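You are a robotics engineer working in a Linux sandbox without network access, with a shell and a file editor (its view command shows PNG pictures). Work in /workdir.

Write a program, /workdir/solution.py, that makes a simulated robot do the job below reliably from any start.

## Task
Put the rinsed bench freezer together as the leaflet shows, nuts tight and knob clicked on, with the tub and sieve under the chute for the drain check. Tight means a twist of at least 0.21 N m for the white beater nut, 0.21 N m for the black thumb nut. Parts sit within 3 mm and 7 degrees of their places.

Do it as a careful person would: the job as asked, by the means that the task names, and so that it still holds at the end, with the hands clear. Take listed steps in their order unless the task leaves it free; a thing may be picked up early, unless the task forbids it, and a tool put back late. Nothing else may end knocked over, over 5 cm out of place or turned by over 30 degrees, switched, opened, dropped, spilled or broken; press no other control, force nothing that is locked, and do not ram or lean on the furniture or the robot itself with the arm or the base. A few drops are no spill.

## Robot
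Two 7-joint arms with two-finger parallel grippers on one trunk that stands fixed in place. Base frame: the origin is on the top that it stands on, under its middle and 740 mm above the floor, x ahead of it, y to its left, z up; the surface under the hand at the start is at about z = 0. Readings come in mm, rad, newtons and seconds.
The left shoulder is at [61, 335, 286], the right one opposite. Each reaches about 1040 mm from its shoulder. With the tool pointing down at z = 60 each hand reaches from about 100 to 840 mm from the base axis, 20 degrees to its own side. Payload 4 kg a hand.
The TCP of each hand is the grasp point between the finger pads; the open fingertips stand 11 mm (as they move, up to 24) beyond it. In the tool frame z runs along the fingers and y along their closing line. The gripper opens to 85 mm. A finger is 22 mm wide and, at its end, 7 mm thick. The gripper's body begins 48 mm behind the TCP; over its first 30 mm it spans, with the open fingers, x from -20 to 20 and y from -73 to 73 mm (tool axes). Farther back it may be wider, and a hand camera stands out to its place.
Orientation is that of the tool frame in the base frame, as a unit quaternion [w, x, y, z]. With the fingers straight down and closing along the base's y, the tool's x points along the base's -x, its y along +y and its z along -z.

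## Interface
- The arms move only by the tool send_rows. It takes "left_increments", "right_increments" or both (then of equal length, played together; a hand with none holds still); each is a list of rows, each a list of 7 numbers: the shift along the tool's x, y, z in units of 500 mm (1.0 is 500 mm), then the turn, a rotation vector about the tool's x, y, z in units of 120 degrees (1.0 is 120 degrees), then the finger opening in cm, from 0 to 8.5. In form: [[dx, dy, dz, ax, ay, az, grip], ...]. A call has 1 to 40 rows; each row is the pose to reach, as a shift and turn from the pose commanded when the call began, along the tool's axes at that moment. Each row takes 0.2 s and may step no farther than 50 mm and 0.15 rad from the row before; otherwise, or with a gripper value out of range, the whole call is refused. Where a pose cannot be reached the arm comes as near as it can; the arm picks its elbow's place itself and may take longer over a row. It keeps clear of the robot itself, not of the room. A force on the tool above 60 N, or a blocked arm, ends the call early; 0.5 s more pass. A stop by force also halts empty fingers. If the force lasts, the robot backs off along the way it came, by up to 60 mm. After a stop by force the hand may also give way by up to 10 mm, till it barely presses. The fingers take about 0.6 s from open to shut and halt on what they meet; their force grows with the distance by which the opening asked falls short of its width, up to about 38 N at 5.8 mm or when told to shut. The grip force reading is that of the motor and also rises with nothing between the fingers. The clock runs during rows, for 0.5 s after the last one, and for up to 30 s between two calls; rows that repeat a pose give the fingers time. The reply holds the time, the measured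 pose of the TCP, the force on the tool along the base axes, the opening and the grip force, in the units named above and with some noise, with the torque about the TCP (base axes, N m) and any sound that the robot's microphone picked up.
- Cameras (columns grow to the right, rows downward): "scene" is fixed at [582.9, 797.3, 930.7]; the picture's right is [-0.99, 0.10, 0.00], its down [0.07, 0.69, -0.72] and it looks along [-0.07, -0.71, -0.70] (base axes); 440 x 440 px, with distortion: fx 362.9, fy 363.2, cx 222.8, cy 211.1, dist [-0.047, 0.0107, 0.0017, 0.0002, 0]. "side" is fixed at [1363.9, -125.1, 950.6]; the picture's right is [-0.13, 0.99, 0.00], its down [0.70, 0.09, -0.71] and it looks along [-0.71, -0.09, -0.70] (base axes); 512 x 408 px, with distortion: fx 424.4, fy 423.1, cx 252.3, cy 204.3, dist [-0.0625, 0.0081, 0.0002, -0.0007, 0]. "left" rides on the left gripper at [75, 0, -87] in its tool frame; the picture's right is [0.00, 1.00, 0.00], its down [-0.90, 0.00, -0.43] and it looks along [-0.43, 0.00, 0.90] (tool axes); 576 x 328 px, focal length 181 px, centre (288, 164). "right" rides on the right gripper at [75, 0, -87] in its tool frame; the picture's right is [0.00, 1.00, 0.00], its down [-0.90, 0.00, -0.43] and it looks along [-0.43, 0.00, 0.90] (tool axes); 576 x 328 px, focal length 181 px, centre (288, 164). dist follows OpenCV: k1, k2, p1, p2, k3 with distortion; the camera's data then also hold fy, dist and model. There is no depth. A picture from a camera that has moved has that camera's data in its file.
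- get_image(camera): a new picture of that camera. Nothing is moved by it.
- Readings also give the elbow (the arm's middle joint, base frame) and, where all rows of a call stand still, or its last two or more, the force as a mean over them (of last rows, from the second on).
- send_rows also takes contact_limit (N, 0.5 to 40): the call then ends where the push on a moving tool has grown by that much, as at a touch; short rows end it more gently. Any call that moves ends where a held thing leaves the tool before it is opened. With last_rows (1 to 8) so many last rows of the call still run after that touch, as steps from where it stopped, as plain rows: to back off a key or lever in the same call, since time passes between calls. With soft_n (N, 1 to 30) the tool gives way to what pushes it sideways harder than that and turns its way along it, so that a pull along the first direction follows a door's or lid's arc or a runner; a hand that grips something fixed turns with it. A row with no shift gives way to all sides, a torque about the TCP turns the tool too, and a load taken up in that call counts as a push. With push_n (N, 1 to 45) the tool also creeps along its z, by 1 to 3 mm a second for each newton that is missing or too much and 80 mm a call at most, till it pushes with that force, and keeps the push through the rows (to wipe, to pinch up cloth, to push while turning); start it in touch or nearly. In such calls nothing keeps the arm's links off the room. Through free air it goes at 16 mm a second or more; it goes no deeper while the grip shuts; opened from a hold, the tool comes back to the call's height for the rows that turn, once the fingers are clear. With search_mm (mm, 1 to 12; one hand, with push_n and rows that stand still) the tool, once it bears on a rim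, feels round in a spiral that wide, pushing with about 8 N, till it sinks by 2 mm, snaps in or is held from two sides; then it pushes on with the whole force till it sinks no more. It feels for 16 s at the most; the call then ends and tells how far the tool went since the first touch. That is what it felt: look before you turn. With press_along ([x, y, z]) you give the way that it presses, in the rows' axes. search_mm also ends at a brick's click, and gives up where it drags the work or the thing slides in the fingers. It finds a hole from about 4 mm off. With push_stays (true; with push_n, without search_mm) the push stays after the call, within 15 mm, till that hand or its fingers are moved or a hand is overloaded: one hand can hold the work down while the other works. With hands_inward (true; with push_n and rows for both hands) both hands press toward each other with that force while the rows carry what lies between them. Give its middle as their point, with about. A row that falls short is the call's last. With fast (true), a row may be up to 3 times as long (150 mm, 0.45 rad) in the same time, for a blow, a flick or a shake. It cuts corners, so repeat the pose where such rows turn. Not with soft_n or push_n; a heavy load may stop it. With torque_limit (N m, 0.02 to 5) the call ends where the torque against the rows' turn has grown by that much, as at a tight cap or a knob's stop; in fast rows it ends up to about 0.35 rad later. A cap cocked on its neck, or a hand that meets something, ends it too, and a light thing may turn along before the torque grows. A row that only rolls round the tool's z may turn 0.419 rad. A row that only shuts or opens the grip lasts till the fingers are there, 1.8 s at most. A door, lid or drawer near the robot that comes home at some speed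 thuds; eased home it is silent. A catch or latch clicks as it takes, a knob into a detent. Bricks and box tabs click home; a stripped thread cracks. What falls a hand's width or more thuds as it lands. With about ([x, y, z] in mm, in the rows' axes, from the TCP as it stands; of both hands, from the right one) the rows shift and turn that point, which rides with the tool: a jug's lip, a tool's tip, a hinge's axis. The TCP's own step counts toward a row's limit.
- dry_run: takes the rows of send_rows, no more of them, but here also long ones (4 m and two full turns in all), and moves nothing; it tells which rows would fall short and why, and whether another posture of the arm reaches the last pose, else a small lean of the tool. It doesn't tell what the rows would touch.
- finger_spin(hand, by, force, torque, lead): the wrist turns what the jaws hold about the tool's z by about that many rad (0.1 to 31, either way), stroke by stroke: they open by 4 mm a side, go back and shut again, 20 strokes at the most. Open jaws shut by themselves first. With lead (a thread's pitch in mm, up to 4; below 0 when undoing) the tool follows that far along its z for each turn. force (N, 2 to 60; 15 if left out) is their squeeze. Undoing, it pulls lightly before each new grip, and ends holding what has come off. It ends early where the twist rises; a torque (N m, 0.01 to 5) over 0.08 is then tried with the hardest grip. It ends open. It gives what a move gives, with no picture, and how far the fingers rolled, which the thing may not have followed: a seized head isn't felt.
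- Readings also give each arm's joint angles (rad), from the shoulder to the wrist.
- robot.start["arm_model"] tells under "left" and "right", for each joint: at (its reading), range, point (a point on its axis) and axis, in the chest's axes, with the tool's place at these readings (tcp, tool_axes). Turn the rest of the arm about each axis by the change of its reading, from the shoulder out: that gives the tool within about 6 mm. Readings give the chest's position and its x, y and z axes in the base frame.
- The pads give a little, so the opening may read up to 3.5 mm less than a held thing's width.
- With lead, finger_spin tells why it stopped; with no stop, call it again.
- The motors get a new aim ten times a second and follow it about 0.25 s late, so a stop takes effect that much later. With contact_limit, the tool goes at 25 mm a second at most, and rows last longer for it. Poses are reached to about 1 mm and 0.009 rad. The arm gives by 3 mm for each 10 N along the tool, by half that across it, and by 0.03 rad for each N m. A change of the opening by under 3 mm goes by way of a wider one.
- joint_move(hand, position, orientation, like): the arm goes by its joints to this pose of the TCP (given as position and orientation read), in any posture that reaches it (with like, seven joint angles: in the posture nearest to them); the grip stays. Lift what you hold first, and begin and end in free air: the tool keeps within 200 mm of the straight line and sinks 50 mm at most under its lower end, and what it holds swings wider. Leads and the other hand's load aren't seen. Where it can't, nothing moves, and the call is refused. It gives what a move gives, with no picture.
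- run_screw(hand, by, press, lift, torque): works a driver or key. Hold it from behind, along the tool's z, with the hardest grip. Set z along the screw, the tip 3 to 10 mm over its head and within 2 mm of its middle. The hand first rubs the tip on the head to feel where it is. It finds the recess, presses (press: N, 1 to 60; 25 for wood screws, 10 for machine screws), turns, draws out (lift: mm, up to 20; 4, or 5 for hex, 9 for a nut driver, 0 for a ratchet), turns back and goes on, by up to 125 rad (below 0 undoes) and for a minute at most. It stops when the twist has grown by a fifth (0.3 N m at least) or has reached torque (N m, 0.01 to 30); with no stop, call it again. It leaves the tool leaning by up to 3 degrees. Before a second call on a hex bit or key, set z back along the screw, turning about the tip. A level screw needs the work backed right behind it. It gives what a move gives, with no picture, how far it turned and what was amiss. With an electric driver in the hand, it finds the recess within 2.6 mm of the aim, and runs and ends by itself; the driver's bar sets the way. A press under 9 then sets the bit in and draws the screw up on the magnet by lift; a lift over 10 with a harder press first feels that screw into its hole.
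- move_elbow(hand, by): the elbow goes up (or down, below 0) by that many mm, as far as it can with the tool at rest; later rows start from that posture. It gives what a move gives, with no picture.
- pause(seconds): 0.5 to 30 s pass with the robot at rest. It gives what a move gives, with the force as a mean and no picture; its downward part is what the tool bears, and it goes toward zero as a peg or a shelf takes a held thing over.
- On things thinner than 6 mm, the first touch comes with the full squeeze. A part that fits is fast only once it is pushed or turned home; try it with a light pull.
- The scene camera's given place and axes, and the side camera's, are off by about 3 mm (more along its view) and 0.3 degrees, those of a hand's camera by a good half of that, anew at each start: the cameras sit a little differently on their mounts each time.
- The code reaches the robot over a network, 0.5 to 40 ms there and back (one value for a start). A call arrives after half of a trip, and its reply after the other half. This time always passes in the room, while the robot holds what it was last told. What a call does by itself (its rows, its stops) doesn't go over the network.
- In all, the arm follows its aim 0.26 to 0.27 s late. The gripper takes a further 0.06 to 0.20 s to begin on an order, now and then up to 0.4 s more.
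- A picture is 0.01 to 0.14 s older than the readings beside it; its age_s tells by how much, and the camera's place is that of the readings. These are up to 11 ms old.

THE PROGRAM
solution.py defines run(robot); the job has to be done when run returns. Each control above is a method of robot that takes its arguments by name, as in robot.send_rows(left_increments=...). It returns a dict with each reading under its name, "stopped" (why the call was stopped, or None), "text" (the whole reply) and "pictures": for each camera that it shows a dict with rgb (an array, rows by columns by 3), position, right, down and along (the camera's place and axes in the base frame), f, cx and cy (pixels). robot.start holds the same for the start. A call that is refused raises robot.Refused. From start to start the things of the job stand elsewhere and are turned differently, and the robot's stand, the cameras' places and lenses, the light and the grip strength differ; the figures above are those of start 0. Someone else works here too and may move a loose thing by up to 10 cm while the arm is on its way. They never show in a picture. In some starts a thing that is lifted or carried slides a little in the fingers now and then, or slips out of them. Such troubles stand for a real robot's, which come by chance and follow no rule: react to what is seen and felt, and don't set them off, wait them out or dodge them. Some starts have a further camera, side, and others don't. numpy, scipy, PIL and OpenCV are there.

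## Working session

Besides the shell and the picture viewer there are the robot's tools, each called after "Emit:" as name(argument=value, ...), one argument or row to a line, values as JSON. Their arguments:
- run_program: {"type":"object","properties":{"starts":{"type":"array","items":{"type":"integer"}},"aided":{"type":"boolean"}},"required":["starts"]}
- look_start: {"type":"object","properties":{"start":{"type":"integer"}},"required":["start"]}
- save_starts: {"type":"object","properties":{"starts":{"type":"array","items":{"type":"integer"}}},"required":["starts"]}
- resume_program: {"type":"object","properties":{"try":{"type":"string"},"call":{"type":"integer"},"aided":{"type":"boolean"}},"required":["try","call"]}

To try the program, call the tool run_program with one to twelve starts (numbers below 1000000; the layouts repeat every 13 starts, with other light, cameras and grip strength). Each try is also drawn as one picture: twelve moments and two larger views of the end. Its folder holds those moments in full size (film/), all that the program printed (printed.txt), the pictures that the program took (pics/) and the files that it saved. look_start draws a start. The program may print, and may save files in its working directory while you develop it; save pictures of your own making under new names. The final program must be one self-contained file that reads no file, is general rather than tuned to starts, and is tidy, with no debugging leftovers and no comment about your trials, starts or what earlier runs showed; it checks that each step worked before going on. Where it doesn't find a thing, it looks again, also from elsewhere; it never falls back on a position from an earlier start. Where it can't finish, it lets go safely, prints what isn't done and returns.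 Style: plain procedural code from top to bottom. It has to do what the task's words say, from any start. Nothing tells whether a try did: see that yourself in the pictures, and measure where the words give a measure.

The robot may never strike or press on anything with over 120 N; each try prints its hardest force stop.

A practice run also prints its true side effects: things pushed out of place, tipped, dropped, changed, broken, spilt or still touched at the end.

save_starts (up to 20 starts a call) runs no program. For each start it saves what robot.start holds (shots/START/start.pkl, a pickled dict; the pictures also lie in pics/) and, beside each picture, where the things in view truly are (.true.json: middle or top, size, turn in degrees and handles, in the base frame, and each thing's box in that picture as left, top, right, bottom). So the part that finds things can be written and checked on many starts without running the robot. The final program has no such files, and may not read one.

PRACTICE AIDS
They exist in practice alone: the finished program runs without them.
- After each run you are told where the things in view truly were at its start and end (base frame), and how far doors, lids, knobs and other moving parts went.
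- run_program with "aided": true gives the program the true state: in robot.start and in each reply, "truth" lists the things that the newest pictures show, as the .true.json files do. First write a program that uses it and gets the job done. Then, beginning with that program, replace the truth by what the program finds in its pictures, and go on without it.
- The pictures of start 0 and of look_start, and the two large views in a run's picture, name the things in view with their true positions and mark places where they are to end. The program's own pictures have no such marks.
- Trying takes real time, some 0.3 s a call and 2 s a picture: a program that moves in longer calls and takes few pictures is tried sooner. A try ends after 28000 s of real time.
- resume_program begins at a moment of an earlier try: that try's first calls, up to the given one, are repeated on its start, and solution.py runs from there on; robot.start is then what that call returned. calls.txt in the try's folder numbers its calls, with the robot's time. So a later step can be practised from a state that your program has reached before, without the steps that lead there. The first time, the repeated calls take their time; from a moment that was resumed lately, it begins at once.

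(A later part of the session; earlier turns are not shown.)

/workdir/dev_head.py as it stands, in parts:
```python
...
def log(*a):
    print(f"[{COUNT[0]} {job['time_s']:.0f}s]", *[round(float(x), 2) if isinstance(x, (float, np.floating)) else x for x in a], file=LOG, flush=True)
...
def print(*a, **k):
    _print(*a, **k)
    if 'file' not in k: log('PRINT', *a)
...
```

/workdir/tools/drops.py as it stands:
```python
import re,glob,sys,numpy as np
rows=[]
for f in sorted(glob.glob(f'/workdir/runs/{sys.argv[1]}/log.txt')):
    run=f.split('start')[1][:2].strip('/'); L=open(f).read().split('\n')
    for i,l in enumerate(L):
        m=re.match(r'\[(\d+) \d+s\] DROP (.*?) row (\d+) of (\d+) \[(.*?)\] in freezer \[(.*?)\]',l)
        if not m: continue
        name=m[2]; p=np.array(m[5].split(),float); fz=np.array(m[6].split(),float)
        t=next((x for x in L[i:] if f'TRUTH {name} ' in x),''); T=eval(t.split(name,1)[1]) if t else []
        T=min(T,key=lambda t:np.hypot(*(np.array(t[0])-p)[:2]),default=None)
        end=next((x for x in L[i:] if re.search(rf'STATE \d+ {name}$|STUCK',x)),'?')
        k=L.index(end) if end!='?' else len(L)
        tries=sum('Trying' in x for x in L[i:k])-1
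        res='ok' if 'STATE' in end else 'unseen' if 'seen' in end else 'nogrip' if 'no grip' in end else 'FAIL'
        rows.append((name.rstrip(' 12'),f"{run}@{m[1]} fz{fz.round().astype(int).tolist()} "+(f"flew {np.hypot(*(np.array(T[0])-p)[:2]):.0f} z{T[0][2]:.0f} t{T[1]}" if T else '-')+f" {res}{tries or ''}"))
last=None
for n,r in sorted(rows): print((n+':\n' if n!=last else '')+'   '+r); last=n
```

Emit:
run_program(
  starts=[33,34,35,36,37,38,39,40,41,42,43,44],
  aided=true,
)

```text
start 33: the program ran to its end; ended at 1464 s after 826 calls; force stops 0; side effects: sf tray on the floor; picture: runs/026_start33/film.png
truly, at the start (base frame, mm): shaft seal middle [611.0, -371.0, 6.0], turned 7.0 degrees; lid gasket middle [313.0, -439.0, 5.0], turned 115.0 degrees; small beater middle [490.0, -466.0, 26.0], turned 151.0 degrees; scraper middle [589.0, -625.0, 41.0], turned 83.0 degrees; scraper middle [596.0, -572.0, 41.0], turned 83.0 degrees; barrel lid middle [383.0, -685.0, 12.0], turned 20.0 degrees; feed hopper middle [236.0, 12.0, 29.0], turned -137.0 degrees; finger guard middle [267.0, 187.0, 11.0], turned -34.0 degrees; hopper cover middle [405.0, 219.0, 13.0], turned 166.0 degrees; outlet gate middle [604.0, -509.0, 58.0], turned 83.0 degrees; drip pan middle [560.0, -69.0, 10.0], turned 83.0 degrees; drain tub middle [580.0, 75.0, 27.0], turned 61.0 degrees; small sieve middle [364.0, -52.0, 18.0], turned 73.0 degrees; outlet chute middle [371.0, 101.0, 14.0], turned 121.0 degrees; white beater nut middle [608.0, -430.0, 9.0], turned -30.0 degrees; black thumb nut middle [608.0, 207.0, 9.0], turned -106.0 degrees
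truly, at the end (base frame, mm): shaft seal middle [355.0, -250.0, 101.0], turned 23.0 degrees; lid gasket middle [355.0, -251.0, 173.0], turned 145.0 degrees; small beater middle [355.0, -250.0, 124.0], turned -91.0 degrees; scraper middle [474.0, -469.0, 5.0], turned 54.0 degrees; scraper middle [354.0, -298.0, 135.0], turned -90.0 degrees; barrel lid middle [355.0, -250.0, 190.0], turned 90.0 degrees; feed hopper middle [321.0, -250.0, 215.0], turned 132.0 degrees; finger guard middle [321.0, -250.0, 229.0], turned -94.0 degrees; hopper cover middle [322.0, -250.0, 251.0], turned 70.0 degrees; outlet gate middle [468.0, -250.0, 140.0], turned -90.0 degrees; drip pan middle [789.0, -107.0, -730.0], turned 175.0 degrees; drain tub middle [580.0, 75.0, 27.0], turned 61.0 degrees; small sieve middle [365.0, -52.0, 18.0], turned 74.0 degrees; outlet chute middle [502.0, -250.0, 85.0], turned 90.0 degrees; white beater nut middle [355.0, -250.0, 165.0], turned 68.0 degrees; black thumb nut middle [430.0, -172.0, 177.0], turned -137.0 degrees
Trying again: the beater is not where it was
Trying again: the scraper 2 has slipped out of the fingers
STUCK the scraper 2 is not to be seen
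Trying again: the lid has slipped out of the fingers
Trying again: the black nut 1 has slipped out of the fingers
Trying again: the black nut 2 has slipped out of the fingers
STUCK the black nut 2 is not to be seen
Trying again: the hopper has slipped out of the fingers
Trying again: the cover has slipped out of the fingers
Trying again: the gate was stopped on its way: the held thing left the tool
Also: the gate met something on its way down
Trying again: the pan has slipped out of the fingers
STUCK the pan is not to be seen
The freezer is put together.

start 34: the program ran to its end; ended at 3243 s after 1293 calls; force stops 0; side effects: none; picture: runs/026_start34/film.png
truly, at the start (base frame, mm): shaft seal middle [604.0, -451.0, 6.0], turned 83.0 degrees; lid gasket middle [340.0, -464.0, 5.0], turned 79.0 degrees; small beater middle [475.0, -414.0, 26.0], turned 117.0 degrees; scraper middle [575.0, -642.0, 41.0], turned 90.0 degrees; scraper middle [575.0, -588.0, 41.0], turned 90.0 degrees; barrel lid middle [404.0, -682.0, 12.0], turned -13.0 degrees; feed hopper middle [125.0, -161.0, 29.0], turned -111.0 degrees; finger guard middle [523.0, 199.0, 11.0], turned -173.0 degrees; hopper cover middle [311.0, 149.0, 13.0], turned -61.0 degrees; outlet gate middle [575.0, -525.0, 58.0], turned 90.0 degrees; drip pan middle [579.0, -92.0, 10.0], turned 87.0 degrees; drain tub middle [578.0, 57.0, 27.0], turned 97.0 degrees; small sieve middle [393.0, -29.0, 18.0], turned 99.0 degrees; outlet chute middle [471.0, 16.0, 14.0], turned 94.0 degrees; white beater nut middle [596.0, -366.0, 9.0], turned 52.0 degrees; black thumb nut middle [476.0, 108.0, 9.0], turned -47.0 degrees
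truly, at the end (base frame, mm): shaft seal middle [355.0, -250.0, 101.0], turned 68.0 degrees; lid gasket middle [355.0, -250.0, 173.0], turned 122.0 degrees; small beater middle [356.0, -250.0, 124.0], turned -91.0 degrees; scraper middle [355.0, -299.0, 135.0], turned -90.0 degrees; scraper middle [292.0, -384.0, 5.0], turned -107.0 degrees; barrel lid middle [355.0, -250.0, 190.0], turned 90.0 degrees; feed hopper middle [321.0, -251.0, 215.0], turned 45.0 degrees; finger guard middle [321.0, -252.0, 229.0], turned 142.0 degrees; hopper cover middle [321.0, -250.0, 251.0], turned -106.0 degrees; outlet gate middle [522.0, -459.0, 50.0], turned 91.0 degrees; drip pan middle [548.0, -251.0, 14.0], turned 0.0 degrees; drain tub middle [548.0, -252.0, 35.0], turned 83.0 degrees; small sieve middle [545.0, -218.0, 53.0], turned 92.0 degrees; outlet chute middle [541.0, -233.0, 67.0], turned 100.0 degrees; white beater nut middle [355.0, -249.0, 165.0], turned 142.0 degrees; black thumb nut middle [313.0, -23.0, 12.0], turned -69.0 degrees
Trying again: the scraper 1 has slipped out of the fingers
STUCK no grip gets the scraper 1 out from where it lies
Trying again: the lid is not where it was
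Trying again: the black nut 2 has slipped out of the fingers
Trying again: the black nut 2 does not go in
Trying again: the black nut 2 does not go in
Trying again: the black nut 2 does not go in
Trying again: the black nut 2 does not go in
Trying again: the black nut 2 does not go in
Trying again: the black nut 2 does not go in
Trying again: the black nut 2 does not go in
Trying again: the black nut 2 does not go in
Trying again: the black nut 2 does not go in
Trying again: the black nut 2 does not go in
Trying again: the black nut 2 does not go in
Trying again: the black nut 2 does not go in
Trying again: the black nut 2 does not go in
STUCK the black nut 2 could not be fitted
Trying again: the hopper was stopped on its way: the held thing left the tool
Trying again: the gate has slipped out of the fingers
STUCK no grip gets the gate out from where it lies
Trying again: the tub has slipped out of the fingers
Trying again: the chute has slipped out of the fingers
STUCK no grip gets the chute out from where it lies
The freezer is put together.

start 35: the program ran to its end; ended at 1215 s after 712 calls; force stops 0; side effects: none; picture: runs/026_start35/film.png
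truly, at the start (base frame, mm): shaft seal middle [551.0, -348.0, 6.0], turned -23.0 degrees; lid gasket middle [323.0, -477.0, 5.0], turned 94.0 degrees; small beater middle [499.0, -460.0, 26.0], turned 146.0 degrees; scraper middle [549.0, -700.0, 41.0], turned 84.0 degrees; scraper middle [555.0, -647.0, 41.0], turned 84.0 degrees; barrel lid middle [389.0, -708.0, 12.0], turned 173.0 degrees; feed hopper middle [254.0, -70.0, 29.0], turned 121.0 degrees; finger guard middle [540.0, 283.0, 11.0], turned 113.0 degrees; hopper cover middle [405.0, 184.0, 13.0], turned -145.0 degrees; outlet gate middle [562.0, -583.0, 58.0], turned 84.0 degrees; drip pan middle [553.0, -94.0, 10.0], turned 90.0 degrees; drain tub middle [562.0, 63.0, 27.0], turned 72.0 degrees; small sieve middle [402.0, -20.0, 18.0], turned 94.0 degrees; outlet chute middle [326.0, 49.0, 14.0], turned 95.0 degrees; white beater nut middle [612.0, -407.0, 9.0], turned 7.0 degrees; black thumb nut middle [452.0, 259.0, 9.0], turned -111.0 degrees
truly, at the end (base frame, mm): shaft seal middle [355.0, -250.0, 101.0], turned 82.0 degrees; lid gasket middle [354.0, -250.0, 173.0], turned 139.0 degrees; small beater middle [356.0, -250.0, 124.0], turned -90.0 degrees; scraper middle [356.0, -299.0, 135.0], turned -90.0 degrees; scraper middle [356.0, -202.0, 135.0], turned 90.0 degrees; barrel lid middle [354.0, -250.0, 190.0], turned 90.0 degrees; feed hopper middle [321.0, -250.0, 215.0], turned 75.0 degrees; finger guard middle [322.0, -251.0, 229.0], turned -7.0 degrees; hopper cover middle [240.0, -175.0, 181.0], turned 169.0 degrees; outlet gate middle [459.0, -438.0, 5.0], turned 98.0 degrees; drip pan middle [563.0, -252.0, 21.0], turned 5.0 degrees; drain tub middle [562.0, 63.0, 27.0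], turned 72.0 degrees; small sieve middle [402.0, -20.0, 18.0], turned 94.0 degrees; outlet chute middle [543.0, -229.0, 41.0], turned -82.0 degrees; white beater nut middle [355.0, -250.0, 165.0], turned 54.0 degrees; black thumb nut middle [375.0, -341.0, 200.0], turned -168.0 degrees
Trying again: the white nut has slipped out of the fingers
Trying again: the lid has slipped out of the fingers
Trying again: the cover has slipped out of the fingers
Trying again: the cover is not where it was
STUCK the cover is not to be seen
Trying again: the gate has slipped out of the fingers
STUCK no grip gets the gate out from where it lies
Trying again: the pan has slipped out of the fingers
STUCK the pan is not to be seen
Trying again: the chute has slipped out of the fingers
STUCK the chute is not to be seen
The freezer is put together.

start 36: the program ran to its end; ended at 1041 s after 602 calls; force stops 0; side effects: none; picture: runs/026_start36/film.png
truly, at the start (base frame, mm): shaft seal middle [526.0, -362.0, 6.0], turned 150.0 degrees; lid gasket middle [318.0, -411.0, 5.0], turned 90.0 degrees; small beater middle [490.0, -469.0, 26.0], turned 141.0 degrees; scraper middle [587.0, -621.0, 41.0], turned 90.0 degrees; scraper middle [587.0, -567.0, 41.0], turned 90.0 degrees; barrel lid middle [399.0, -708.0, 12.0], turned 120.0 degrees; feed hopper middle [272.0, -41.0, 29.0], turned -134.0 degrees; finger guard middle [381.0, 142.0, 11.0], turned 89.0 degrees; hopper cover middle [293.0, 256.0, 13.0], turned -27.0 degrees; outlet gate middle [586.0, -504.0, 58.0], turned 90.0 degrees; drip pan middle [563.0, -100.0, 10.0], turned 82.0 degrees; drain tub middle [548.0, 50.0, 27.0], turned 93.0 degrees; small sieve middle [415.0, 7.0, 18.0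], turned 85.0 degrees; outlet chute middle [506.0, 149.0, 14.0], turned 4.0 degrees; white beater nut middle [630.0, -228.0, 9.0], turned -160.0 degrees; black thumb nut middle [280.0, 80.0, 9.0], turned -60.0 degrees
truly, at the end (base frame, mm): shaft seal middle [355.0, -250.0, 101.0], turned -98.0 degrees; lid gasket middle [354.0, -250.0, 173.0], turned 104.0 degrees; small beater middle [355.0, -250.0, 124.0], turned -90.0 degrees; scraper middle [355.0, -299.0, 135.0], turned -90.0 degrees; scraper middle [355.0, -202.0, 135.0], turned 90.0 degrees; barrel lid middle [355.0, -250.0, 190.0], turned 90.0 degrees; feed hopper middle [235.0, -90.0, 26.0], turned -60.0 degrees; finger guard middle [381.0, 142.0, 11.0], turned 89.0 degrees; hopper cover middle [293.0, 256.0, 13.0], turned -27.0 degrees; outlet gate middle [474.0, -483.0, 5.0], turned 70.0 degrees; drip pan middle [547.0, -251.0, 14.0], turned 0.0 degrees; drain tub middle [548.0, -251.0, 35.0], turned 61.0 degrees; small sieve middle [548.0, -214.0, 53.0], turned 90.0 degrees; outlet chute middle [502.0, -250.0, 85.0], turned 90.0 degrees; white beater nut middle [355.0, -250.0, 165.0], turned -114.0 degrees; black thumb nut middle [375.0, -341.0, 200.0], turned -124.0 degrees
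Trying again: the seal has slipped out of the fingers
Trying again: the lid has slipped out of the fingers
Trying again: the black nut 1 has slipped out of the fingers
Trying again: the black nut 2 has slipped out of the fingers
Trying again: the hopper has slipped out of the fingers
STUCK no grip gets the hopper out from where it lies
Trying again: the gate was stopped on its way: the held thing left the tool
Also: the gate met something on its way down
Trying again: the gate is not where it was
STUCK no grip gets the gate out from where it lies
Trying again: the sieve has slipped out of the fingers
The freezer is put together.

start 37: the program ran to its end; ended at 8475 s after 3100 calls; force stops 0; side effects: none; picture: runs/026_start37/film.png
truly, at the start (base frame, mm): shaft seal middle [589.0, -491.0, 6.0], turned -25.0 degrees; lid gasket middle [381.0, -459.0, 5.0], turned 102.0 degrees; small beater middle [471.0, -428.0, 26.0], turned 122.0 degrees; scraper middle [572.0, -686.0, 41.0], turned 91.0 degrees; scraper middle [571.0, -632.0, 41.0], turned 91.0 degrees; barrel lid middle [405.0, -687.0, 12.0], turned 100.0 degrees; feed hopper middle [300.0, -43.0, 29.0], turned 70.0 degrees; finger guard middle [270.0, 253.0, 11.0], turned 160.0 degrees; hopper cover middle [406.0, 101.0, 13.0], turned -79.0 degrees; outlet gate middle [570.0, -569.0, 58.0], turned 91.0 degrees; drip pan middle [546.0, -75.0, 10.0], turned -78.0 degrees; drain tub middle [537.0, 72.0, 27.0], turned 91.0 degrees; small sieve middle [402.0, -44.0, 18.0], turned 88.0 degrees; outlet chute middle [175.0, -155.0, 14.0], turned -85.0 degrees; white beater nut middle [604.0, -437.0, 9.0], turned 27.0 degrees; black thumb nut middle [576.0, 217.0, 9.0], turned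 42.0 degrees
truly, at the end (base frame, mm): shaft seal middle [444.0, -346.0, 174.0], turned 42.0 degrees; lid gasket middle [355.0, -251.0, 173.0], turned 133.0 degrees; small beater middle [348.0, -217.0, 145.0], turned -77.0 degrees; scraper middle [572.0, -686.0, 41.0], turned 91.0 degrees; scraper middle [570.0, -632.0, 41.0], turned 91.0 degrees; barrel lid middle [397.0, -691.0, 12.0], turned 111.0 degrees; feed hopper middle [300.0, -43.0, 29.0], turned 70.0 degrees; finger guard middle [270.0, 253.0, 11.0], turned 160.0 degrees; hopper cover middle [406.0, 101.0, 13.0], turned -79.0 degrees; outlet gate middle [494.0, -570.0, 50.0], turned 71.0 degrees; drip pan middle [548.0, -251.0, 14.0], turned -180.0 degrees; drain tub middle [547.0, -251.0, 35.0], turned 51.0 degrees; small sieve middle [545.0, -215.0, 53.0], turned 90.0 degrees; outlet chute middle [502.0, -250.0, 85.0], turned 90.0 degrees; white beater nut middle [604.0, -437.0, 9.0], turned 27.0 degrees; black thumb nut middle [576.0, 217.0, 9.0], turned 42.0 degrees
Trying again: the seal has slipped out of the fingers
STUCK the seal is not to be seen
Trying again: the beater has slipped out of the fingers
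STUCK the beater is not to be seen
Trying again: the lid does not go in
Trying again: the lid does not go in
Trying again: the lid does not go in
Trying again: the lid does not go in
Trying again: the lid does not go in
Trying again: the lid does not go in
Trying again: the lid does not go in
Trying again: the lid does not go in
Trying again: the lid does not go in
Trying again: the lid does not go in
Trying again: the lid does not go in
Trying again: the lid does not go in
Trying again: the lid does not go in
Trying again: the lid does not go in
STUCK the lid could not be fitted
Trying again: the gate was stopped on its way: the held thing left the tool
Also: the gate met something on its way down
Trying again: the fingers did not shut on the gate as they should
Trying again: the fingers did not shut on the gate as they should
Trying again: the fingers did not shut on the gate as they should
Trying again: the fingers did not shut on the gate as they should
Trying again: the fingers did not shut on the gate as they should
Trying again: the fingers did not shut on the gate as they should
Trying again: the fingers did not shut on the gate as they should
Trying again: the fingers did not shut on the gate as they should
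Trying again: the fingers did not shut on the gate as they should
Trying again: the fingers did not shut on the gate as they should
Trying again: the fingers did not shut on the gate as they should
Trying again: the fingers did not shut on the gate as they should
Trying again: the fingers did not shut on the gate as they should
STUCK the gate could not be fitted
Trying again: the tub has slipped out of the fingers
Trying again: the chute does not go in
The freezer is put together.

start 38: the program ran to its end; ended at 1139 s after 619 calls; force stops 0; side effects: none; picture: runs/026_start38/film.png
truly, at the start (base frame, mm): shaft seal middle [526.0, -338.0, 6.0], turned -112.0 degrees; lid gasket middle [355.0, -427.0, 5.0], turned 97.0 degrees; small beater middle [478.0, -450.0, 26.0], turned 105.0 degrees; scraper middle [528.0, -716.0, 41.0], turned 95.0 degrees; scraper middle [523.0, -662.0, 41.0], turned 95.0 degrees; barrel lid middle [383.0, -714.0, 12.0], turned -86.0 degrees; feed hopper middle [177.0, -178.0, 29.0], turned -45.0 degrees; finger guard middle [272.0, 139.0, 11.0], turned 93.0 degrees; hopper cover middle [409.0, 139.0, 13.0], turned -8.0 degrees; outlet gate middle [517.0, -599.0, 58.0], turned 95.0 degrees; drip pan middle [541.0, -94.0, 10.0], turned 88.0 degrees; drain tub middle [566.0, 34.0, 27.0], turned 94.0 degrees; small sieve middle [402.0, -21.0, 18.0], turned 94.0 degrees; outlet chute middle [466.0, 41.0, 14.0], turned 99.0 degrees; white beater nut middle [616.0, -293.0, 9.0], turned 25.0 degrees; black thumb nut middle [537.0, 187.0, 9.0], turned 31.0 degrees
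truly, at the end (base frame, mm): shaft seal middle [356.0, -250.0, 101.0], turned -6.0 degrees; lid gasket middle [355.0, -250.0, 173.0], turned -73.0 degrees; small beater middle [355.0, -250.0, 124.0], turned -90.0 degrees; scraper middle [528.0, -716.0, 41.0], turned 95.0 degrees; scraper middle [523.0, -662.0, 41.0], turned 95.0 degrees; barrel lid middle [351.0, -286.0, 202.0], turned 89.0 degrees; feed hopper middle [177.0, -178.0, 29.0], turned -45.0 degrees; finger guard middle [272.0, 139.0, 11.0], turned 93.0 degrees; hopper cover middle [409.0, 139.0, 13.0], turned -8.0 degrees; outlet gate middle [469.0, -250.0, 140.0], turned -90.0 degrees; drip pan middle [547.0, -250.0, 14.0], turned 0.0 degrees; drain tub middle [547.0, -252.0, 35.0], turned 51.0 degrees; small sieve middle [559.0, -221.0, 53.0], turned 67.0 degrees; outlet chute middle [502.0, -250.0, 85.0], turned 90.0 degrees; white beater nut middle [616.0, -293.0, 9.0], turned 25.0 degrees; black thumb nut middle [537.0, 187.0, 9.0], turned 31.0 degrees
Trying again: the gasket has slipped out of the fingers
Trying again: the seal has slipped out of the fingers
Trying again: the beater has slipped out of the fingers
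STUCK the beater is not to be seen
Trying again: the lid has slipped out of the fingers
STUCK the lid is not to be seen
Trying again: the pan has slipped out of the fingers
Trying again: the tub has slipped out of the fingers
Trying again: the sieve has slipped out of the fingers
STUCK the sieve is not to be seen
The freezer is put together.

start 39: the program ran to its end; ended at 1607 s after 963 calls; force stops 0; side effects: none; picture: runs/026_start39/film.png
truly, at the start (base frame, mm): shaft seal middle [595.0, -152.0, 6.0], turned 19.0 degrees; lid gasket middle [529.0, -348.0, 5.0], turned 127.0 degrees; small beater middle [655.0, -246.0, 26.0], turned 173.0 degrees; scraper middle [836.0, -268.0, 41.0], turned 143.0 degrees; scraper middle [793.0, -236.0, 41.0], turned 143.0 degrees; barrel lid middle [717.0, -470.0, 12.0], turned 46.0 degrees; feed hopper middle [141.0, -11.0, 29.0], turned 122.0 degrees; finger guard middle [200.0, -75.0, 11.0], turned 169.0 degrees; hopper cover middle [123.0, 109.0, 13.0], turned 36.0 degrees; outlet gate middle [742.0, -197.0, 58.0], turned 143.0 degrees; drip pan middle [415.0, 67.0, 10.0], turned 143.0 degrees; drain tub middle [310.0, 153.0, 27.0], turned 131.0 degrees; small sieve middle [263.0, 22.0, 18.0], turned 139.0 degrees; outlet chute middle [226.0, 237.0, 14.0], turned 126.0 degrees; white beater nut middle [582.0, 24.0, 9.0], turned 52.0 degrees; black thumb nut middle [134.0, 221.0, 9.0], turned 70.0 degrees
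truly, at the end (base frame, mm): shaft seal middle [392.0, -173.0, 101.0], turned 17.0 degrees; lid gasket middle [392.0, -174.0, 173.0], turned -8.0 degrees; small beater middle [393.0, -173.0, 124.0], turned 134.0 degrees; scraper middle [765.0, -339.0, 5.0], turned -178.0 degrees; scraper middle [360.0, -138.0, 135.0], turned 135.0 degrees; barrel lid middle [392.0, -173.0, 190.0], turned 135.0 degrees; feed hopper middle [368.0, -198.0, 215.0], turned 76.0 degrees; hopper cover middle [368.0, -198.0, 251.0], turned 6.0 degrees; outlet gate middle [473.0, -93.0, 140.0], turned 135.0 degrees; drip pan middle [529.0, -37.0, 14.0], turned -135.0 degrees; drain tub middle [530.0, -37.0, 35.0], turned 91.0 degrees; small sieve middle [504.0, -14.0, 53.0], turned 135.0 degrees; outlet chute middle [497.0, -69.0, 86.0], turned 135.0 degrees; white beater nut middle [392.0, -173.0, 165.0], turned 8.0 degrees; black thumb nut middle [471.0, -223.0, 200.0], turned -2.0 degrees; black thumb nut middle [342.0, -95.0, 200.0], turned 115.0 degrees
Trying again: the gasket has slipped out of the fingers
Trying again: the scraper 1 has slipped out of the fingers
Trying again: the fingers did not shut on the scraper 1 as they should
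Trying again: the scraper 1 is not where it was
Trying again: the scraper 1 is not where it was
Trying again: the scraper 1 is not where it was
Trying again: the scraper 1 is not where it was
Trying again: the scraper 1 is not where it was
Trying again: the scraper 1 is not where it was
Trying again: the fingers did not shut on the scraper 1 as they should
Trying again: the scraper 1 is not where it was
Trying again: the fingers did not shut on the scraper 1 as they should
Trying again: the fingers did not shut on the scraper 1 as they should
Trying again: the fingers did not shut on the scraper 1 as they should
Trying again: the fingers did not shut on the scraper 1 as they should
STUCK the scraper 1 could not be fitted
Trying again: the black nut 1 has slipped out of the fingers
Trying again: the black nut 2 has slipped out of the fingers
Trying again: the hopper was stopped on its way: the held thing left the tool
Also: the hopper met something on its way down
Also: the hopper met something on its way down
Also: the hopper met something on its way down
Also: the right hand does not get to [ 143. -153.   64.]
Trying again: the pan has slipped out of the fingers
Trying again: the tub has slipped out of the fingers
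Trying again: the sieve has slipped out of the fingers
The freezer is put together.

start 40: the program ran to its end; ended at 1238 s after 765 calls; force stops 0; side effects: none; picture: runs/026_start40/film.png
truly, at the start (base frame, mm): shaft seal middle [606.0, -433.0, 6.0], turned -173.0 degrees; lid gasket middle [388.0, -464.0, 5.0], turned 78.0 degrees; small beater middle [467.0, -418.0, 26.0], turned 138.0 degrees; scraper middle [603.0, -643.0, 41.0], turned 92.0 degrees; scraper middle [601.0, -589.0, 41.0], turned 92.0 degrees; barrel lid middle [424.0, -738.0, 12.0], turned 71.0 degrees; feed hopper middle [200.0, 39.0, 29.0], turned 116.0 degrees; finger guard middle [288.0, 131.0, 11.0], turned -148.0 degrees; hopper cover middle [396.0, 229.0, 13.0], turned 102.0 degrees; outlet gate middle [598.0, -525.0, 58.0], turned 92.0 degrees; drip pan middle [545.0, -93.0, 10.0], turned -4.0 degrees; drain tub middle [579.0, 45.0, 27.0], turned 100.0 degrees; small sieve middle [403.0, -42.0, 18.0], turned 94.0 degrees; outlet chute middle [465.0, 103.0, 14.0], turned 87.0 degrees; white beater nut middle [575.0, -719.0, 9.0], turned 131.0 degrees; black thumb nut middle [465.0, 302.0, 9.0], turned -57.0 degrees
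truly, at the end (base frame, mm): shaft seal middle [355.0, -250.0, 101.0], turned -112.0 degrees; lid gasket middle [354.0, -249.0, 173.0], turned -55.0 degrees; small beater middle [355.0, -250.0, 124.0], turned 91.0 degrees; scraper middle [354.0, -200.0, 135.0], turned -89.0 degrees; scraper middle [356.0, -299.0, 135.0], turned -89.0 degrees; barrel lid middle [355.0, -250.0, 190.0], turned 90.0 degrees; feed hopper middle [321.0, -250.0, 215.0], turned 57.0 degrees; finger guard middle [321.0, -250.0, 229.0], turned 167.0 degrees; hopper cover middle [322.0, -249.0, 251.0], turned 1.0 degrees; outlet gate middle [469.0, -250.0, 140.0], turned -90.0 degrees; drip pan middle [547.0, -251.0, 14.0], turned 0.0 degrees; drain tub middle [548.0, -252.0, 35.0], turned 55.0 degrees; small sieve middle [548.0, -216.0, 53.0], turned 90.0 degrees; outlet chute middle [502.0, -250.0, 85.0], turned 90.0 degrees; white beater nut middle [355.0, -250.0, 159.0], turned -124.0 degrees; black thumb nut middle [375.0, -159.0, 200.0], turned -120.0 degrees
Trying again: the beater has slipped out of the fingers
Trying again: the gasket has slipped out of the fingers
Trying again: the beater has slipped out of the fingers
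Trying again: the beater has slipped out of the fingers
Trying again: the white nut has slipped out of the fingers
Trying again: the black nut 2 has slipped out of the fingers
Trying again: the cover has slipped out of the fingers
Trying again: the cover has slipped out of the fingers
Trying again: the tub has slipped out of the fingers
Trying again: the chute has slipped out of the fingers
The freezer is put together.

start 41: the program ran to its end; ended at 1886 s after 973 calls; force stops 0; side effects: sf knob on the floor; picture: runs/026_start41/film.png
truly, at the start (base frame, mm): shaft seal middle [612.0, -401.0, 6.0], turned -175.0 degrees; lid gasket middle [303.0, -440.0, 5.0], turned -83.0 degrees; small beater middle [491.0, -463.0, 26.0], turned 132.0 degrees; scraper middle [560.0, -705.0, 41.0], turned 94.0 degrees; scraper middle [557.0, -651.0, 41.0], turned 94.0 degrees; barrel lid middle [359.0, -740.0, 12.0], turned 162.0 degrees; feed hopper middle [298.0, 86.0, 29.0], turned 79.0 degrees; finger guard middle [413.0, 20.0, 11.0], turned -69.0 degrees; hopper cover middle [323.0, 247.0, 13.0], turned 4.0 degrees; outlet gate middle [553.0, -588.0, 58.0], turned 94.0 degrees; drip pan middle [526.0, -95.0, 10.0], turned 92.0 degrees; drain tub middle [568.0, 67.0, 27.0], turned 92.0 degrees; small sieve middle [271.0, -85.0, 18.0], turned 176.0 degrees; outlet chute middle [455.0, 153.0, 14.0], turned 148.0 degrees; white beater nut middle [611.0, -497.0, 9.0], turned 166.0 degrees; black thumb nut middle [227.0, 101.0, 9.0], turned -50.0 degrees
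truly, at the end (base frame, mm): shaft seal middle [355.0, -250.0, 101.0], turned -142.0 degrees; lid gasket middle [208.0, -229.0, 173.0], turned -60.0 degrees; small beater middle [355.0, -250.0, 124.0], turned -90.0 degrees; scraper middle [355.0, -299.0, 135.0], turned -90.0 degrees; scraper middle [354.0, -202.0, 135.0], turned 90.0 degrees; barrel lid middle [355.0, -250.0, 189.0], turned 90.0 degrees; feed hopper middle [330.0, 29.0, 26.0], turned 13.0 degrees; finger guard middle [413.0, 20.0, 11.0], turned -69.0 degrees; hopper cover middle [323.0, 247.0, 13.0], turned 4.0 degrees; outlet gate middle [469.0, -249.0, 140.0], turned -90.0 degrees; drip pan middle [548.0, -251.0, 14.0], turned 0.0 degrees; drain tub middle [549.0, -248.0, 35.0], turned 91.0 degrees; small sieve middle [271.0, -85.0, 18.0], turned 176.0 degrees; outlet chute middle [502.0, -250.0, 85.0], turned 90.0 degrees; white beater nut middle [355.0, -250.0, 165.0], turned -134.0 degrees; black thumb nut middle [375.0, -341.0, 200.0], turned -67.0 degrees
Trying again: the gasket has slipped out of the fingers
STUCK the gasket is not to be seen
Trying again: the seal does not go in
Also: the seal met something on its way up
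Trying again: the beater met something on its way down
Trying again: the beater met something on its way down
Trying again: the beater met something on its way down
Trying again: the scraper 2 has slipped out of the fingers
Trying again: the hopper has slipped out of the fingers
Trying again: the hopper is not where it was
Trying again: the hopper is not where it was
STUCK the hopper is not to be seen
Trying again: the knob has slipped out of the fingers
STUCK the knob is not to be seen
Trying again: the tub has slipped out of the fingers
STUCK the tub is not to be seen
The freezer is put together.

start 42: the program ran to its end; ended at 1459 s after 921 calls; force stops 0; side effects: none; picture: runs/026_start42/film.png
truly, at the start (base frame, mm): shaft seal middle [423.0, -577.0, 6.0], turned 44.0 degrees; lid gasket middle [420.0, -450.0, 5.0], turned 85.0 degrees; small beater middle [357.0, -472.0, 27.0], turned 158.0 degrees; scraper middle [569.0, -681.0, 41.0], turned 84.0 degrees; scraper middle [575.0, -627.0, 41.0], turned 84.0 degrees; barrel lid middle [401.0, -743.0, 12.0], turned -55.0 degrees; feed hopper middle [366.0, 18.0, 29.0], turned 172.0 degrees; finger guard middle [467.0, 105.0, 11.0], turned -17.0 degrees; hopper cover middle [612.0, 250.0, 13.0], turned -180.0 degrees; outlet gate middle [581.0, -564.0, 58.0], turned 84.0 degrees; drip pan middle [517.0, -94.0, 10.0], turned 87.0 degrees; drain tub middle [575.0, 54.0, 27.0], turned 93.0 degrees; small sieve middle [283.0, -97.0, 18.0], turned -167.0 degrees; outlet chute middle [554.0, 147.0, 14.0], turned 2.0 degrees; white beater nut middle [609.0, -438.0, 9.0], turned -1.0 degrees; black thumb nut middle [477.0, 185.0, 9.0], turned 10.0 degrees
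truly, at the end (base frame, mm): shaft seal middle [355.0, -250.0, 101.0], turned 112.0 degrees; lid gasket middle [355.0, -251.0, 173.0], turned -80.0 degrees; small beater middle [355.0, -250.0, 124.0], turned -90.0 degrees; scraper middle [358.0, -468.0, 5.0], turned -131.0 degrees; scraper middle [355.0, -298.0, 135.0], turned -90.0 degrees; barrel lid middle [355.0, -250.0, 190.0], turned 90.0 degrees; feed hopper middle [321.0, -250.0, 215.0], turned 142.0 degrees; finger guard middle [321.0, -249.0, 229.0], turned -48.0 degrees; hopper cover middle [322.0, -250.0, 251.0], turned 43.0 degrees; outlet gate middle [516.0, -463.0, 21.0], turned 140.0 degrees; drip pan middle [546.0, -251.0, 14.0], turned 0.0 degrees; drain tub middle [546.0, -253.0, 35.0], turned 66.0 degrees; small sieve middle [546.0, -218.0, 53.0], turned 90.0 degrees; outlet chute middle [502.0, -250.0, 85.0], turned 90.0 degrees; white beater nut middle [355.0, -250.0, 165.0], turned 66.0 degrees; black thumb nut middle [375.0, -159.0, 200.0], turned 8.0 degrees
Trying again: the gasket has slipped out of the fingers
Trying again: the seal is not where it was
Trying again: the seal has slipped out of the fingers
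Trying again: the beater has slipped out of the fingers
Trying again: the scraper 1 has slipped out of the fingers
Trying again: the fingers did not shut on the scraper 1 as they should
Trying again: the scraper 1 is not where it was
Trying again: the scraper 1 is not where it was
Trying again: the scraper 1 is not where it was
Trying again: the scraper 1 is not where it was
Trying again: the fingers did not shut on the scraper 1 as they should
Trying again: the scraper 1 is not where it was
Trying again: the fingers did not shut on the scraper 1 as they should
Trying again: the scraper 1 is not where it was
Trying again: the fingers did not shut on the scraper 1 as they should
Trying again: the fingers did not shut on the scraper 1 as they should
Trying again: the scraper 1 is not where it was
Trying again: the fingers did not shut on the scraper 1 as they should
STUCK the scraper 1 could not be fitted
Trying again: the black nut 1 has slipped out of the fingers
Trying again: the cover has slipped out of the fingers
Trying again: the sieve has slipped out of the fingers
Trying again: the gate has slipped out of the fingers
STUCK no grip gets the gate out from where it lies
Trying again: the sieve has slipped out of the fingers
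The freezer is put together.

start 43: the program ran to its end; ended at 1197 s after 710 calls; force stops 0; side effects: none; picture: runs/026_start43/film.png
truly, at the start (base frame, mm): shaft seal middle [564.0, -68.0, 6.0], turned -101.0 degrees; lid gasket middle [490.0, -303.0, 5.0], turned 135.0 degrees; small beater middle [590.0, -207.0, 26.0], turned -179.0 degrees; scraper middle [815.0, -254.0, 41.0], turned 140.0 degrees; scraper middle [774.0, -220.0, 41.0], turned 140.0 degrees; barrel lid middle [707.0, -437.0, 12.0], turned 43.0 degrees; feed hopper middle [183.0, -79.0, 29.0], turned -81.0 degrees; finger guard middle [143.0, 377.0, 11.0], turned 109.0 degrees; hopper cover middle [114.0, 108.0, 13.0], turned -167.0 degrees; outlet gate middle [725.0, -179.0, 58.0], turned 140.0 degrees; drip pan middle [387.0, 103.0, 10.0], turned 133.0 degrees; drain tub middle [298.0, 212.0, 27.0], turned 128.0 degrees; small sieve middle [252.0, 47.0, 18.0], turned 136.0 degrees; outlet chute middle [186.0, 183.0, 14.0], turned 134.0 degrees; white beater nut middle [632.0, -63.0, 9.0], turned 51.0 degrees; black thumb nut middle [195.0, 326.0, 9.0], turned -66.0 degrees
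truly, at the end (base frame, mm): shaft seal middle [357.0, -137.0, 101.0], turned -114.0 degrees; lid gasket middle [357.0, -137.0, 173.0], turned 151.0 degrees; small beater middle [733.0, -292.0, 34.0], turned 37.0 degrees; scraper middle [815.0, -254.0, 41.0], turned 140.0 degrees; scraper middle [774.0, -220.0, 41.0], turned 140.0 degrees; barrel lid middle [714.0, -356.0, 12.0], turned 25.0 degrees; feed hopper middle [183.0, -79.0, 29.0], turned -81.0 degrees; finger guard middle [143.0, 377.0, 11.0], turned 109.0 degrees; hopper cover middle [114.0, 108.0, 13.0], turned -167.0 degrees; outlet gate middle [437.0, -57.0, 140.0], turned 135.0 degrees; drip pan middle [565.0, -46.0, 24.0], turned 44.0 degrees; drain tub middle [298.0, 212.0, 27.0], turned 128.0 degrees; small sieve middle [252.0, 47.0, 18.0], turned 136.0 degrees; outlet chute middle [461.0, -34.0, 85.0], turned 135.0 degrees; white beater nut middle [631.0, -62.0, 9.0], turned 51.0 degrees; black thumb nut middle [195.0, 326.0, 9.0], turned -66.0 degrees
Trying again: the beater has slipped out of the fingers
STUCK the beater is not to be seen
Trying again: the fingers met something on their way to the lid
Trying again: the fingers met something on their way to the lid
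Trying again: the fingers met something on their way to the lid
Trying again: the fingers met something on their way to the lid
Trying again: the fingers met something on their way to the lid
Trying again: the fingers met something on their way to the lid
Trying again: the fingers met something on their way to the lid
Trying again: the fingers met something on their way to the lid
Trying again: the fingers met something on their way to the lid
Trying again: the fingers met something on their way to the lid
Trying again: the fingers met something on their way to the lid
Trying again: the fingers met something on their way to the lid
Trying again: the fingers met something on their way to the lid
Trying again: the fingers met something on their way to the lid
STUCK the lid could not be fitted
Trying again: the knob has slipped out of the fingers
Trying again: the pan has slipped out of the fingers
STUCK the pan is not to be seen
The freezer is put together.

start 44: the program ran to its end; ended at 1193 s after 687 calls; force stops 0; side effects: sf hopper on the floor; picture: runs/026_start44/film.png
truly, at the start (base frame, mm): shaft seal middle [560.0, -407.0, 6.0], turned -114.0 degrees; lid gasket middle [358.0, -452.0, 5.0], turned 93.0 degrees; small beater middle [409.0, -469.0, 27.0], turned 119.0 degrees; scraper middle [601.0, -677.0, 41.0], turned 92.0 degrees; scraper middle [599.0, -623.0, 41.0], turned 92.0 degrees; barrel lid middle [426.0, -708.0, 12.0], turned -68.0 degrees; feed hopper middle [340.0, 45.0, 29.0], turned 89.0 degrees; finger guard middle [463.0, 167.0, 11.0], turned -11.0 degrees; hopper cover middle [403.0, 272.0, 13.0], turned 110.0 degrees; outlet gate middle [597.0, -559.0, 58.0], turned 92.0 degrees; drip pan middle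 [550.0, -61.0, 10.0], turned 84.0 degrees; drain tub middle [569.0, 89.0, 27.0], turned 96.0 degrees; small sieve middle [340.0, -74.0, 18.0], turned 17.0 degrees; outlet chute middle [171.0, -211.0, 14.0], turned -108.0 degrees; white beater nut middle [509.0, -369.0, 9.0], turned -92.0 degrees; black thumb nut middle [383.0, 106.0, 9.0], turned 13.0 degrees
truly, at the end (base frame, mm): shaft seal middle [355.0, -249.0, 101.0], turned -96.0 degrees; lid gasket middle [356.0, -250.0, 173.0], turned 121.0 degrees; small beater middle [355.0, -250.0, 124.0], turned -90.0 degrees; scraper middle [355.0, -298.0, 135.0], turned -90.0 degrees; scraper middle [355.0, -201.0, 135.0], turned 90.0 degrees; barrel lid middle [355.0, -249.0, 190.0], turned 90.0 degrees; feed hopper middle [1056.0, -126.0, -711.0], turned -23.0 degrees; finger guard middle [463.0, 167.0, 11.0], turned -11.0 degrees; hopper cover middle [403.0, 272.0, 13.0], turned 110.0 degrees; outlet gate middle [468.0, -250.0, 140.0], turned -90.0 degrees; drip pan middle [546.0, -251.0, 14.0], turned 0.0 degrees; drain tub middle [548.0, -250.0, 35.0], turned 165.0 degrees; small sieve middle [340.0, -74.0, 18.0], turned 17.0 degrees; outlet chute middle [502.0, -250.0, 85.0], turned 90.0 degrees; white beater nut middle [355.0, -250.0, 165.0], turned 143.0 degrees; black thumb nut middle [375.0, -341.0, 200.0], turned -47.0 degrees
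Trying again: the beater was stopped on its way: the held thing left the tool
Trying again: the white nut has slipped out of the fingers
Trying again: the hopper has slipped out of the fingers
STUCK the hopper is not to be seen
Trying again: the knob has slipped out of the fingers
Trying again: the tub has slipped out of the fingers
STUCK the tub is not to be seen
The freezer is put together.
```

```bash
cd /workdir && python3 tools/drops.py '026*'; echo; for d in runs/026*; do python3 - $d <<'E'
import sys,re
L=open(sys.argv[1]+'/log.txt').read().split('\n')
for i,l in enumerate(L):
    if 'has slipped' in l or 'held thing left' in l and 'PRINT' in l:
        if not any('DROP' in x for x in L[max(0,i-8):i]):
            print(sys.argv[1][-2:], l[:90]); print('    ', L[i-1][:200])
E
done
```

```text
beater:
   37@213 fz[0, 0, 192] flew 9 z169 t44 unseen
   38@175 fz[0, 0, 192] flew 1 z124 t0 unseen
   40@188 fz[136, -328, 14] flew 8 z26 t0 ok1
   42@205 fz[128, -378, 14] flew 20 z26 t0 ok
   43@128 fz[-23, -124, 204] flew 290 z34 t10 unseen
   44@145 fz[16, -240, 14] - ok
black nut:
   33@356 fz[252, 459, 14] flew 2 z9 t0 ok
   33@420 fz[68, 69, 198] flew 12 z177 t0 unseen
   34@304 fz[-36, 237, 14] flew 7 z12 t52 FAIL13
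   36@304 fz[283, 291, 14] flew 361 z9 t0 ok
   36@351 fz[-195, 189, 14] flew 1 z9 t0 ok
   39@499 fz[74, 250, 49] flew 21 z9 t0 ok
   39@547 fz[90, 370, 14] flew 466 z200 t0 ok
   40@412 fz[-195, 189, 14] flew 235 z200 t0 ok
   42@577 fz[83, 283, 14] flew 157 z9 t0 ok
chute:
   34@1245 fz[204, 24, 84] flew 21 z67 t38 nogrip
   40@727 fz[110, 336, 14] flew 15 z14 t0 ok
cover:
   33@582 fz[-107, 200, 94] flew 4 z13 t0 ok
   35@403 fz[-107, 72, 198] flew 9 z181 t0 unseen1
   40@510 fz[-19, 288, 14] flew 1 z13 t0 ok1
   42@697 fz[-111, 176, 149] flew 45 z13 t0 ok1
gasket:
   38@73 fz[-35, -76, 214] flew 183 z5 t180 ok
   39@68 fz[-32, -123, 214] flew 157 z5 t180 ok
   40@108 fz[-24, -5, 214] flew 316 z5 t180 ok
   41@73 fz[-67, -21, 190] flew 10 z178 t4 unseen
   42@88 fz[0, -79, 214] flew 210 z5 t180 ok1
gate:
   33@633 fz[186, -131, 14] - ok
   34@1053 fz[169, -195, 14] flew 15 z50 t0 nogrip
   35@512 fz[169, -166, 14] flew 69 z5 t88 nogrip
   36@430 fz[225, -168, 14] flew 125 z5 t88 nogrip1
   37@2214 fz[185, -135, 14] flew 191 z50 t0 FAIL13
   42@787 fz[170, -170, 14] flew 43 z21 t90 nogrip
hopper:
   33@511 fz[-96, 152, 182] flew 7 z29 t0 ok
   34@950 fz[-142, 72, 183] - ok
   36@399 fz[-50, 208, 73] flew 85 z26 t65 nogrip
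   39@593 fz[-66, 279, 16] flew 134 z29 t0 ok
   41@575 fz[-49, 240, 45] flew 45 z26 t65 unseen2
   44@373 fz[-115, 88, 183] flew 816 z-711 t180 unseen
knob:
   41@728 fz[313, 184, 14] - unseen
   43@526 fz[113, 1, 204] - ok
   44@493 fz[82, 136, 182] - ok
lid:
   33@310 fz[16, -355, 14] flew 12 z12 t0 ok
   35@252 fz[24, -265, 14] flew 6 z12 t0 ok
   36@254 fz[48, -361, 14] flew 17 z12 t0 ok
   38@271 fz[0, -32, 214] flew 6 z202 t10 unseen
pan:
   33@722 fz[216, 56, 20] flew 18 z20 t10 unseen
   35@539 fz[216, 24, 20] flew 24 z18 t5 unseen
   38@418 fz[266, 104, 20] flew 16 z12 t5 ok
   39@808 fz[274, 165, 18] flew 2 z10 t0 ok
   43@605 fz[213, -69, 32] flew 14 z24 t4 unseen
scraper:
   33@195 fz[88, -224, 28] flew 8 z33 t0 unseen
   34@155 fz[-24, -170, 92] flew 54 z5 t87 nogrip
   39@171 fz[187, -376, 22] flew 52 z5 t87 FAIL13
   41@407 fz[200, -401, 43] flew 1 z41 t0 ok
   42@252 fz[-16, -78, 192] flew 151 z5 t87 FAIL13
seal:
   36@106 fz[152, -104, 129] flew 1 z6 t0 ok
   37@120 fz[80, -97, 188] flew 10 z174 t0 unseen
   38@127 fz[188, -108, 18] flew 3 z6 t0 ok
   42@158 fz[-20, -214, 28] flew 3 z6 t0 ok
sieve:
   36@541 fz[209, 152, 14] flew 46 z18 t0 ok
   38@514 fz[200, 0, 75] flew 35 z53 t0 unseen
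   39@902 fz[85, 242, 14] flew 42 z18 t0 ok
   42@861 fz[209, 112, 57] flew 51 z18 t0 ok
tub:
   34@1168 fz[224, 288, 14] flew 27 z27 t0 ok
   37@2927 fz[214, 136, 20] flew 6 z27 t0 ok
   38@468 fz[208, 112, 38] flew 6 z27 t0 ok
   40@654 fz[208, 120, 38] flew 11 z27 t0 ok
   41@847 fz[200, 0, 38] flew 10 z35 t0 unseen
   44@564 fz[200, 0, 38] flew 4 z37 t5 unseen
white nut:
   35@207 fz[208, -135, 14] flew 9 z9 t0 ok
   40@311 fz[72, -101, 186] flew 132 z9 t180 ok
   44@246 fz[180, -107, 96] flew 4 z9 t0 ok

35 [630 1074s] PRINT Trying again: the chute has slipped out of the fingers
     [630 1074s]    . carry<insert<install r send_r  [ 565.2 -225.4   97.6] w 0.0 F [-0.4 -0.8  0.9] load [209.7  26.2  64.8] t2 stopped in row 34 (right hand): the held thing left the tool; the commanded 
39 [856 1426s] PRINT Trying again: the tub has slipped out of the fingers
     [856 1426s]    . arrive<carry<insert r send_r {'contact_limit': 6} [267.4 164.1  76.4] w 0.0 F [-0.3 -0.7  2.5] load [173.1 289.5  14.1] t0  
40 [72 148s] PRINT Trying again: the beater has slipped out of the fingers
     [72 148s]    . carry<set_down<shift r send_r  [ 492.2 -544.5   76.9] w 0.0 F [-0.3 -1.6 -0.5] load [ 137.  -294.4   20.6] t1 stopped in row 10 (right hand): the held thing left the tool; the commanded
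40 [211 362s] PRINT Trying again: the beater has slipped out of the fingers
     [211 362s]    . carry<insert<install r send_r  [ 329.5 -430.6  213. ] w 0.0 F [0.2 0.2 0.2] load [ -25.7 -180.1  157.2] t1 stopped in row 27 (right hand): the held thing left the tool; the commanded p
40 [533 895s] PRINT Trying again: the cover has slipped out of the fingers
     [533 895s]    . carry<insert<install r send_r  [ 281.8 -114.2  219.1] w 0.0 F [ 0.  -0.4 -0.3] load [-73.8 136.  182.6] t0 stopped in row 19 (right hand): the held thing left the tool; the commanded p
42 [723 1157s] PRINT Trying again: the sieve has slipped out of the fingers
     [723 1157s]    . arrive<pick_up<pick_up r send_r {'contact_limit': 12} [281.1 -52.2  63.5] w 0.3 F [ 0.3 -0.1  0.6] load [-46.5 167.   14.5] t0  
```

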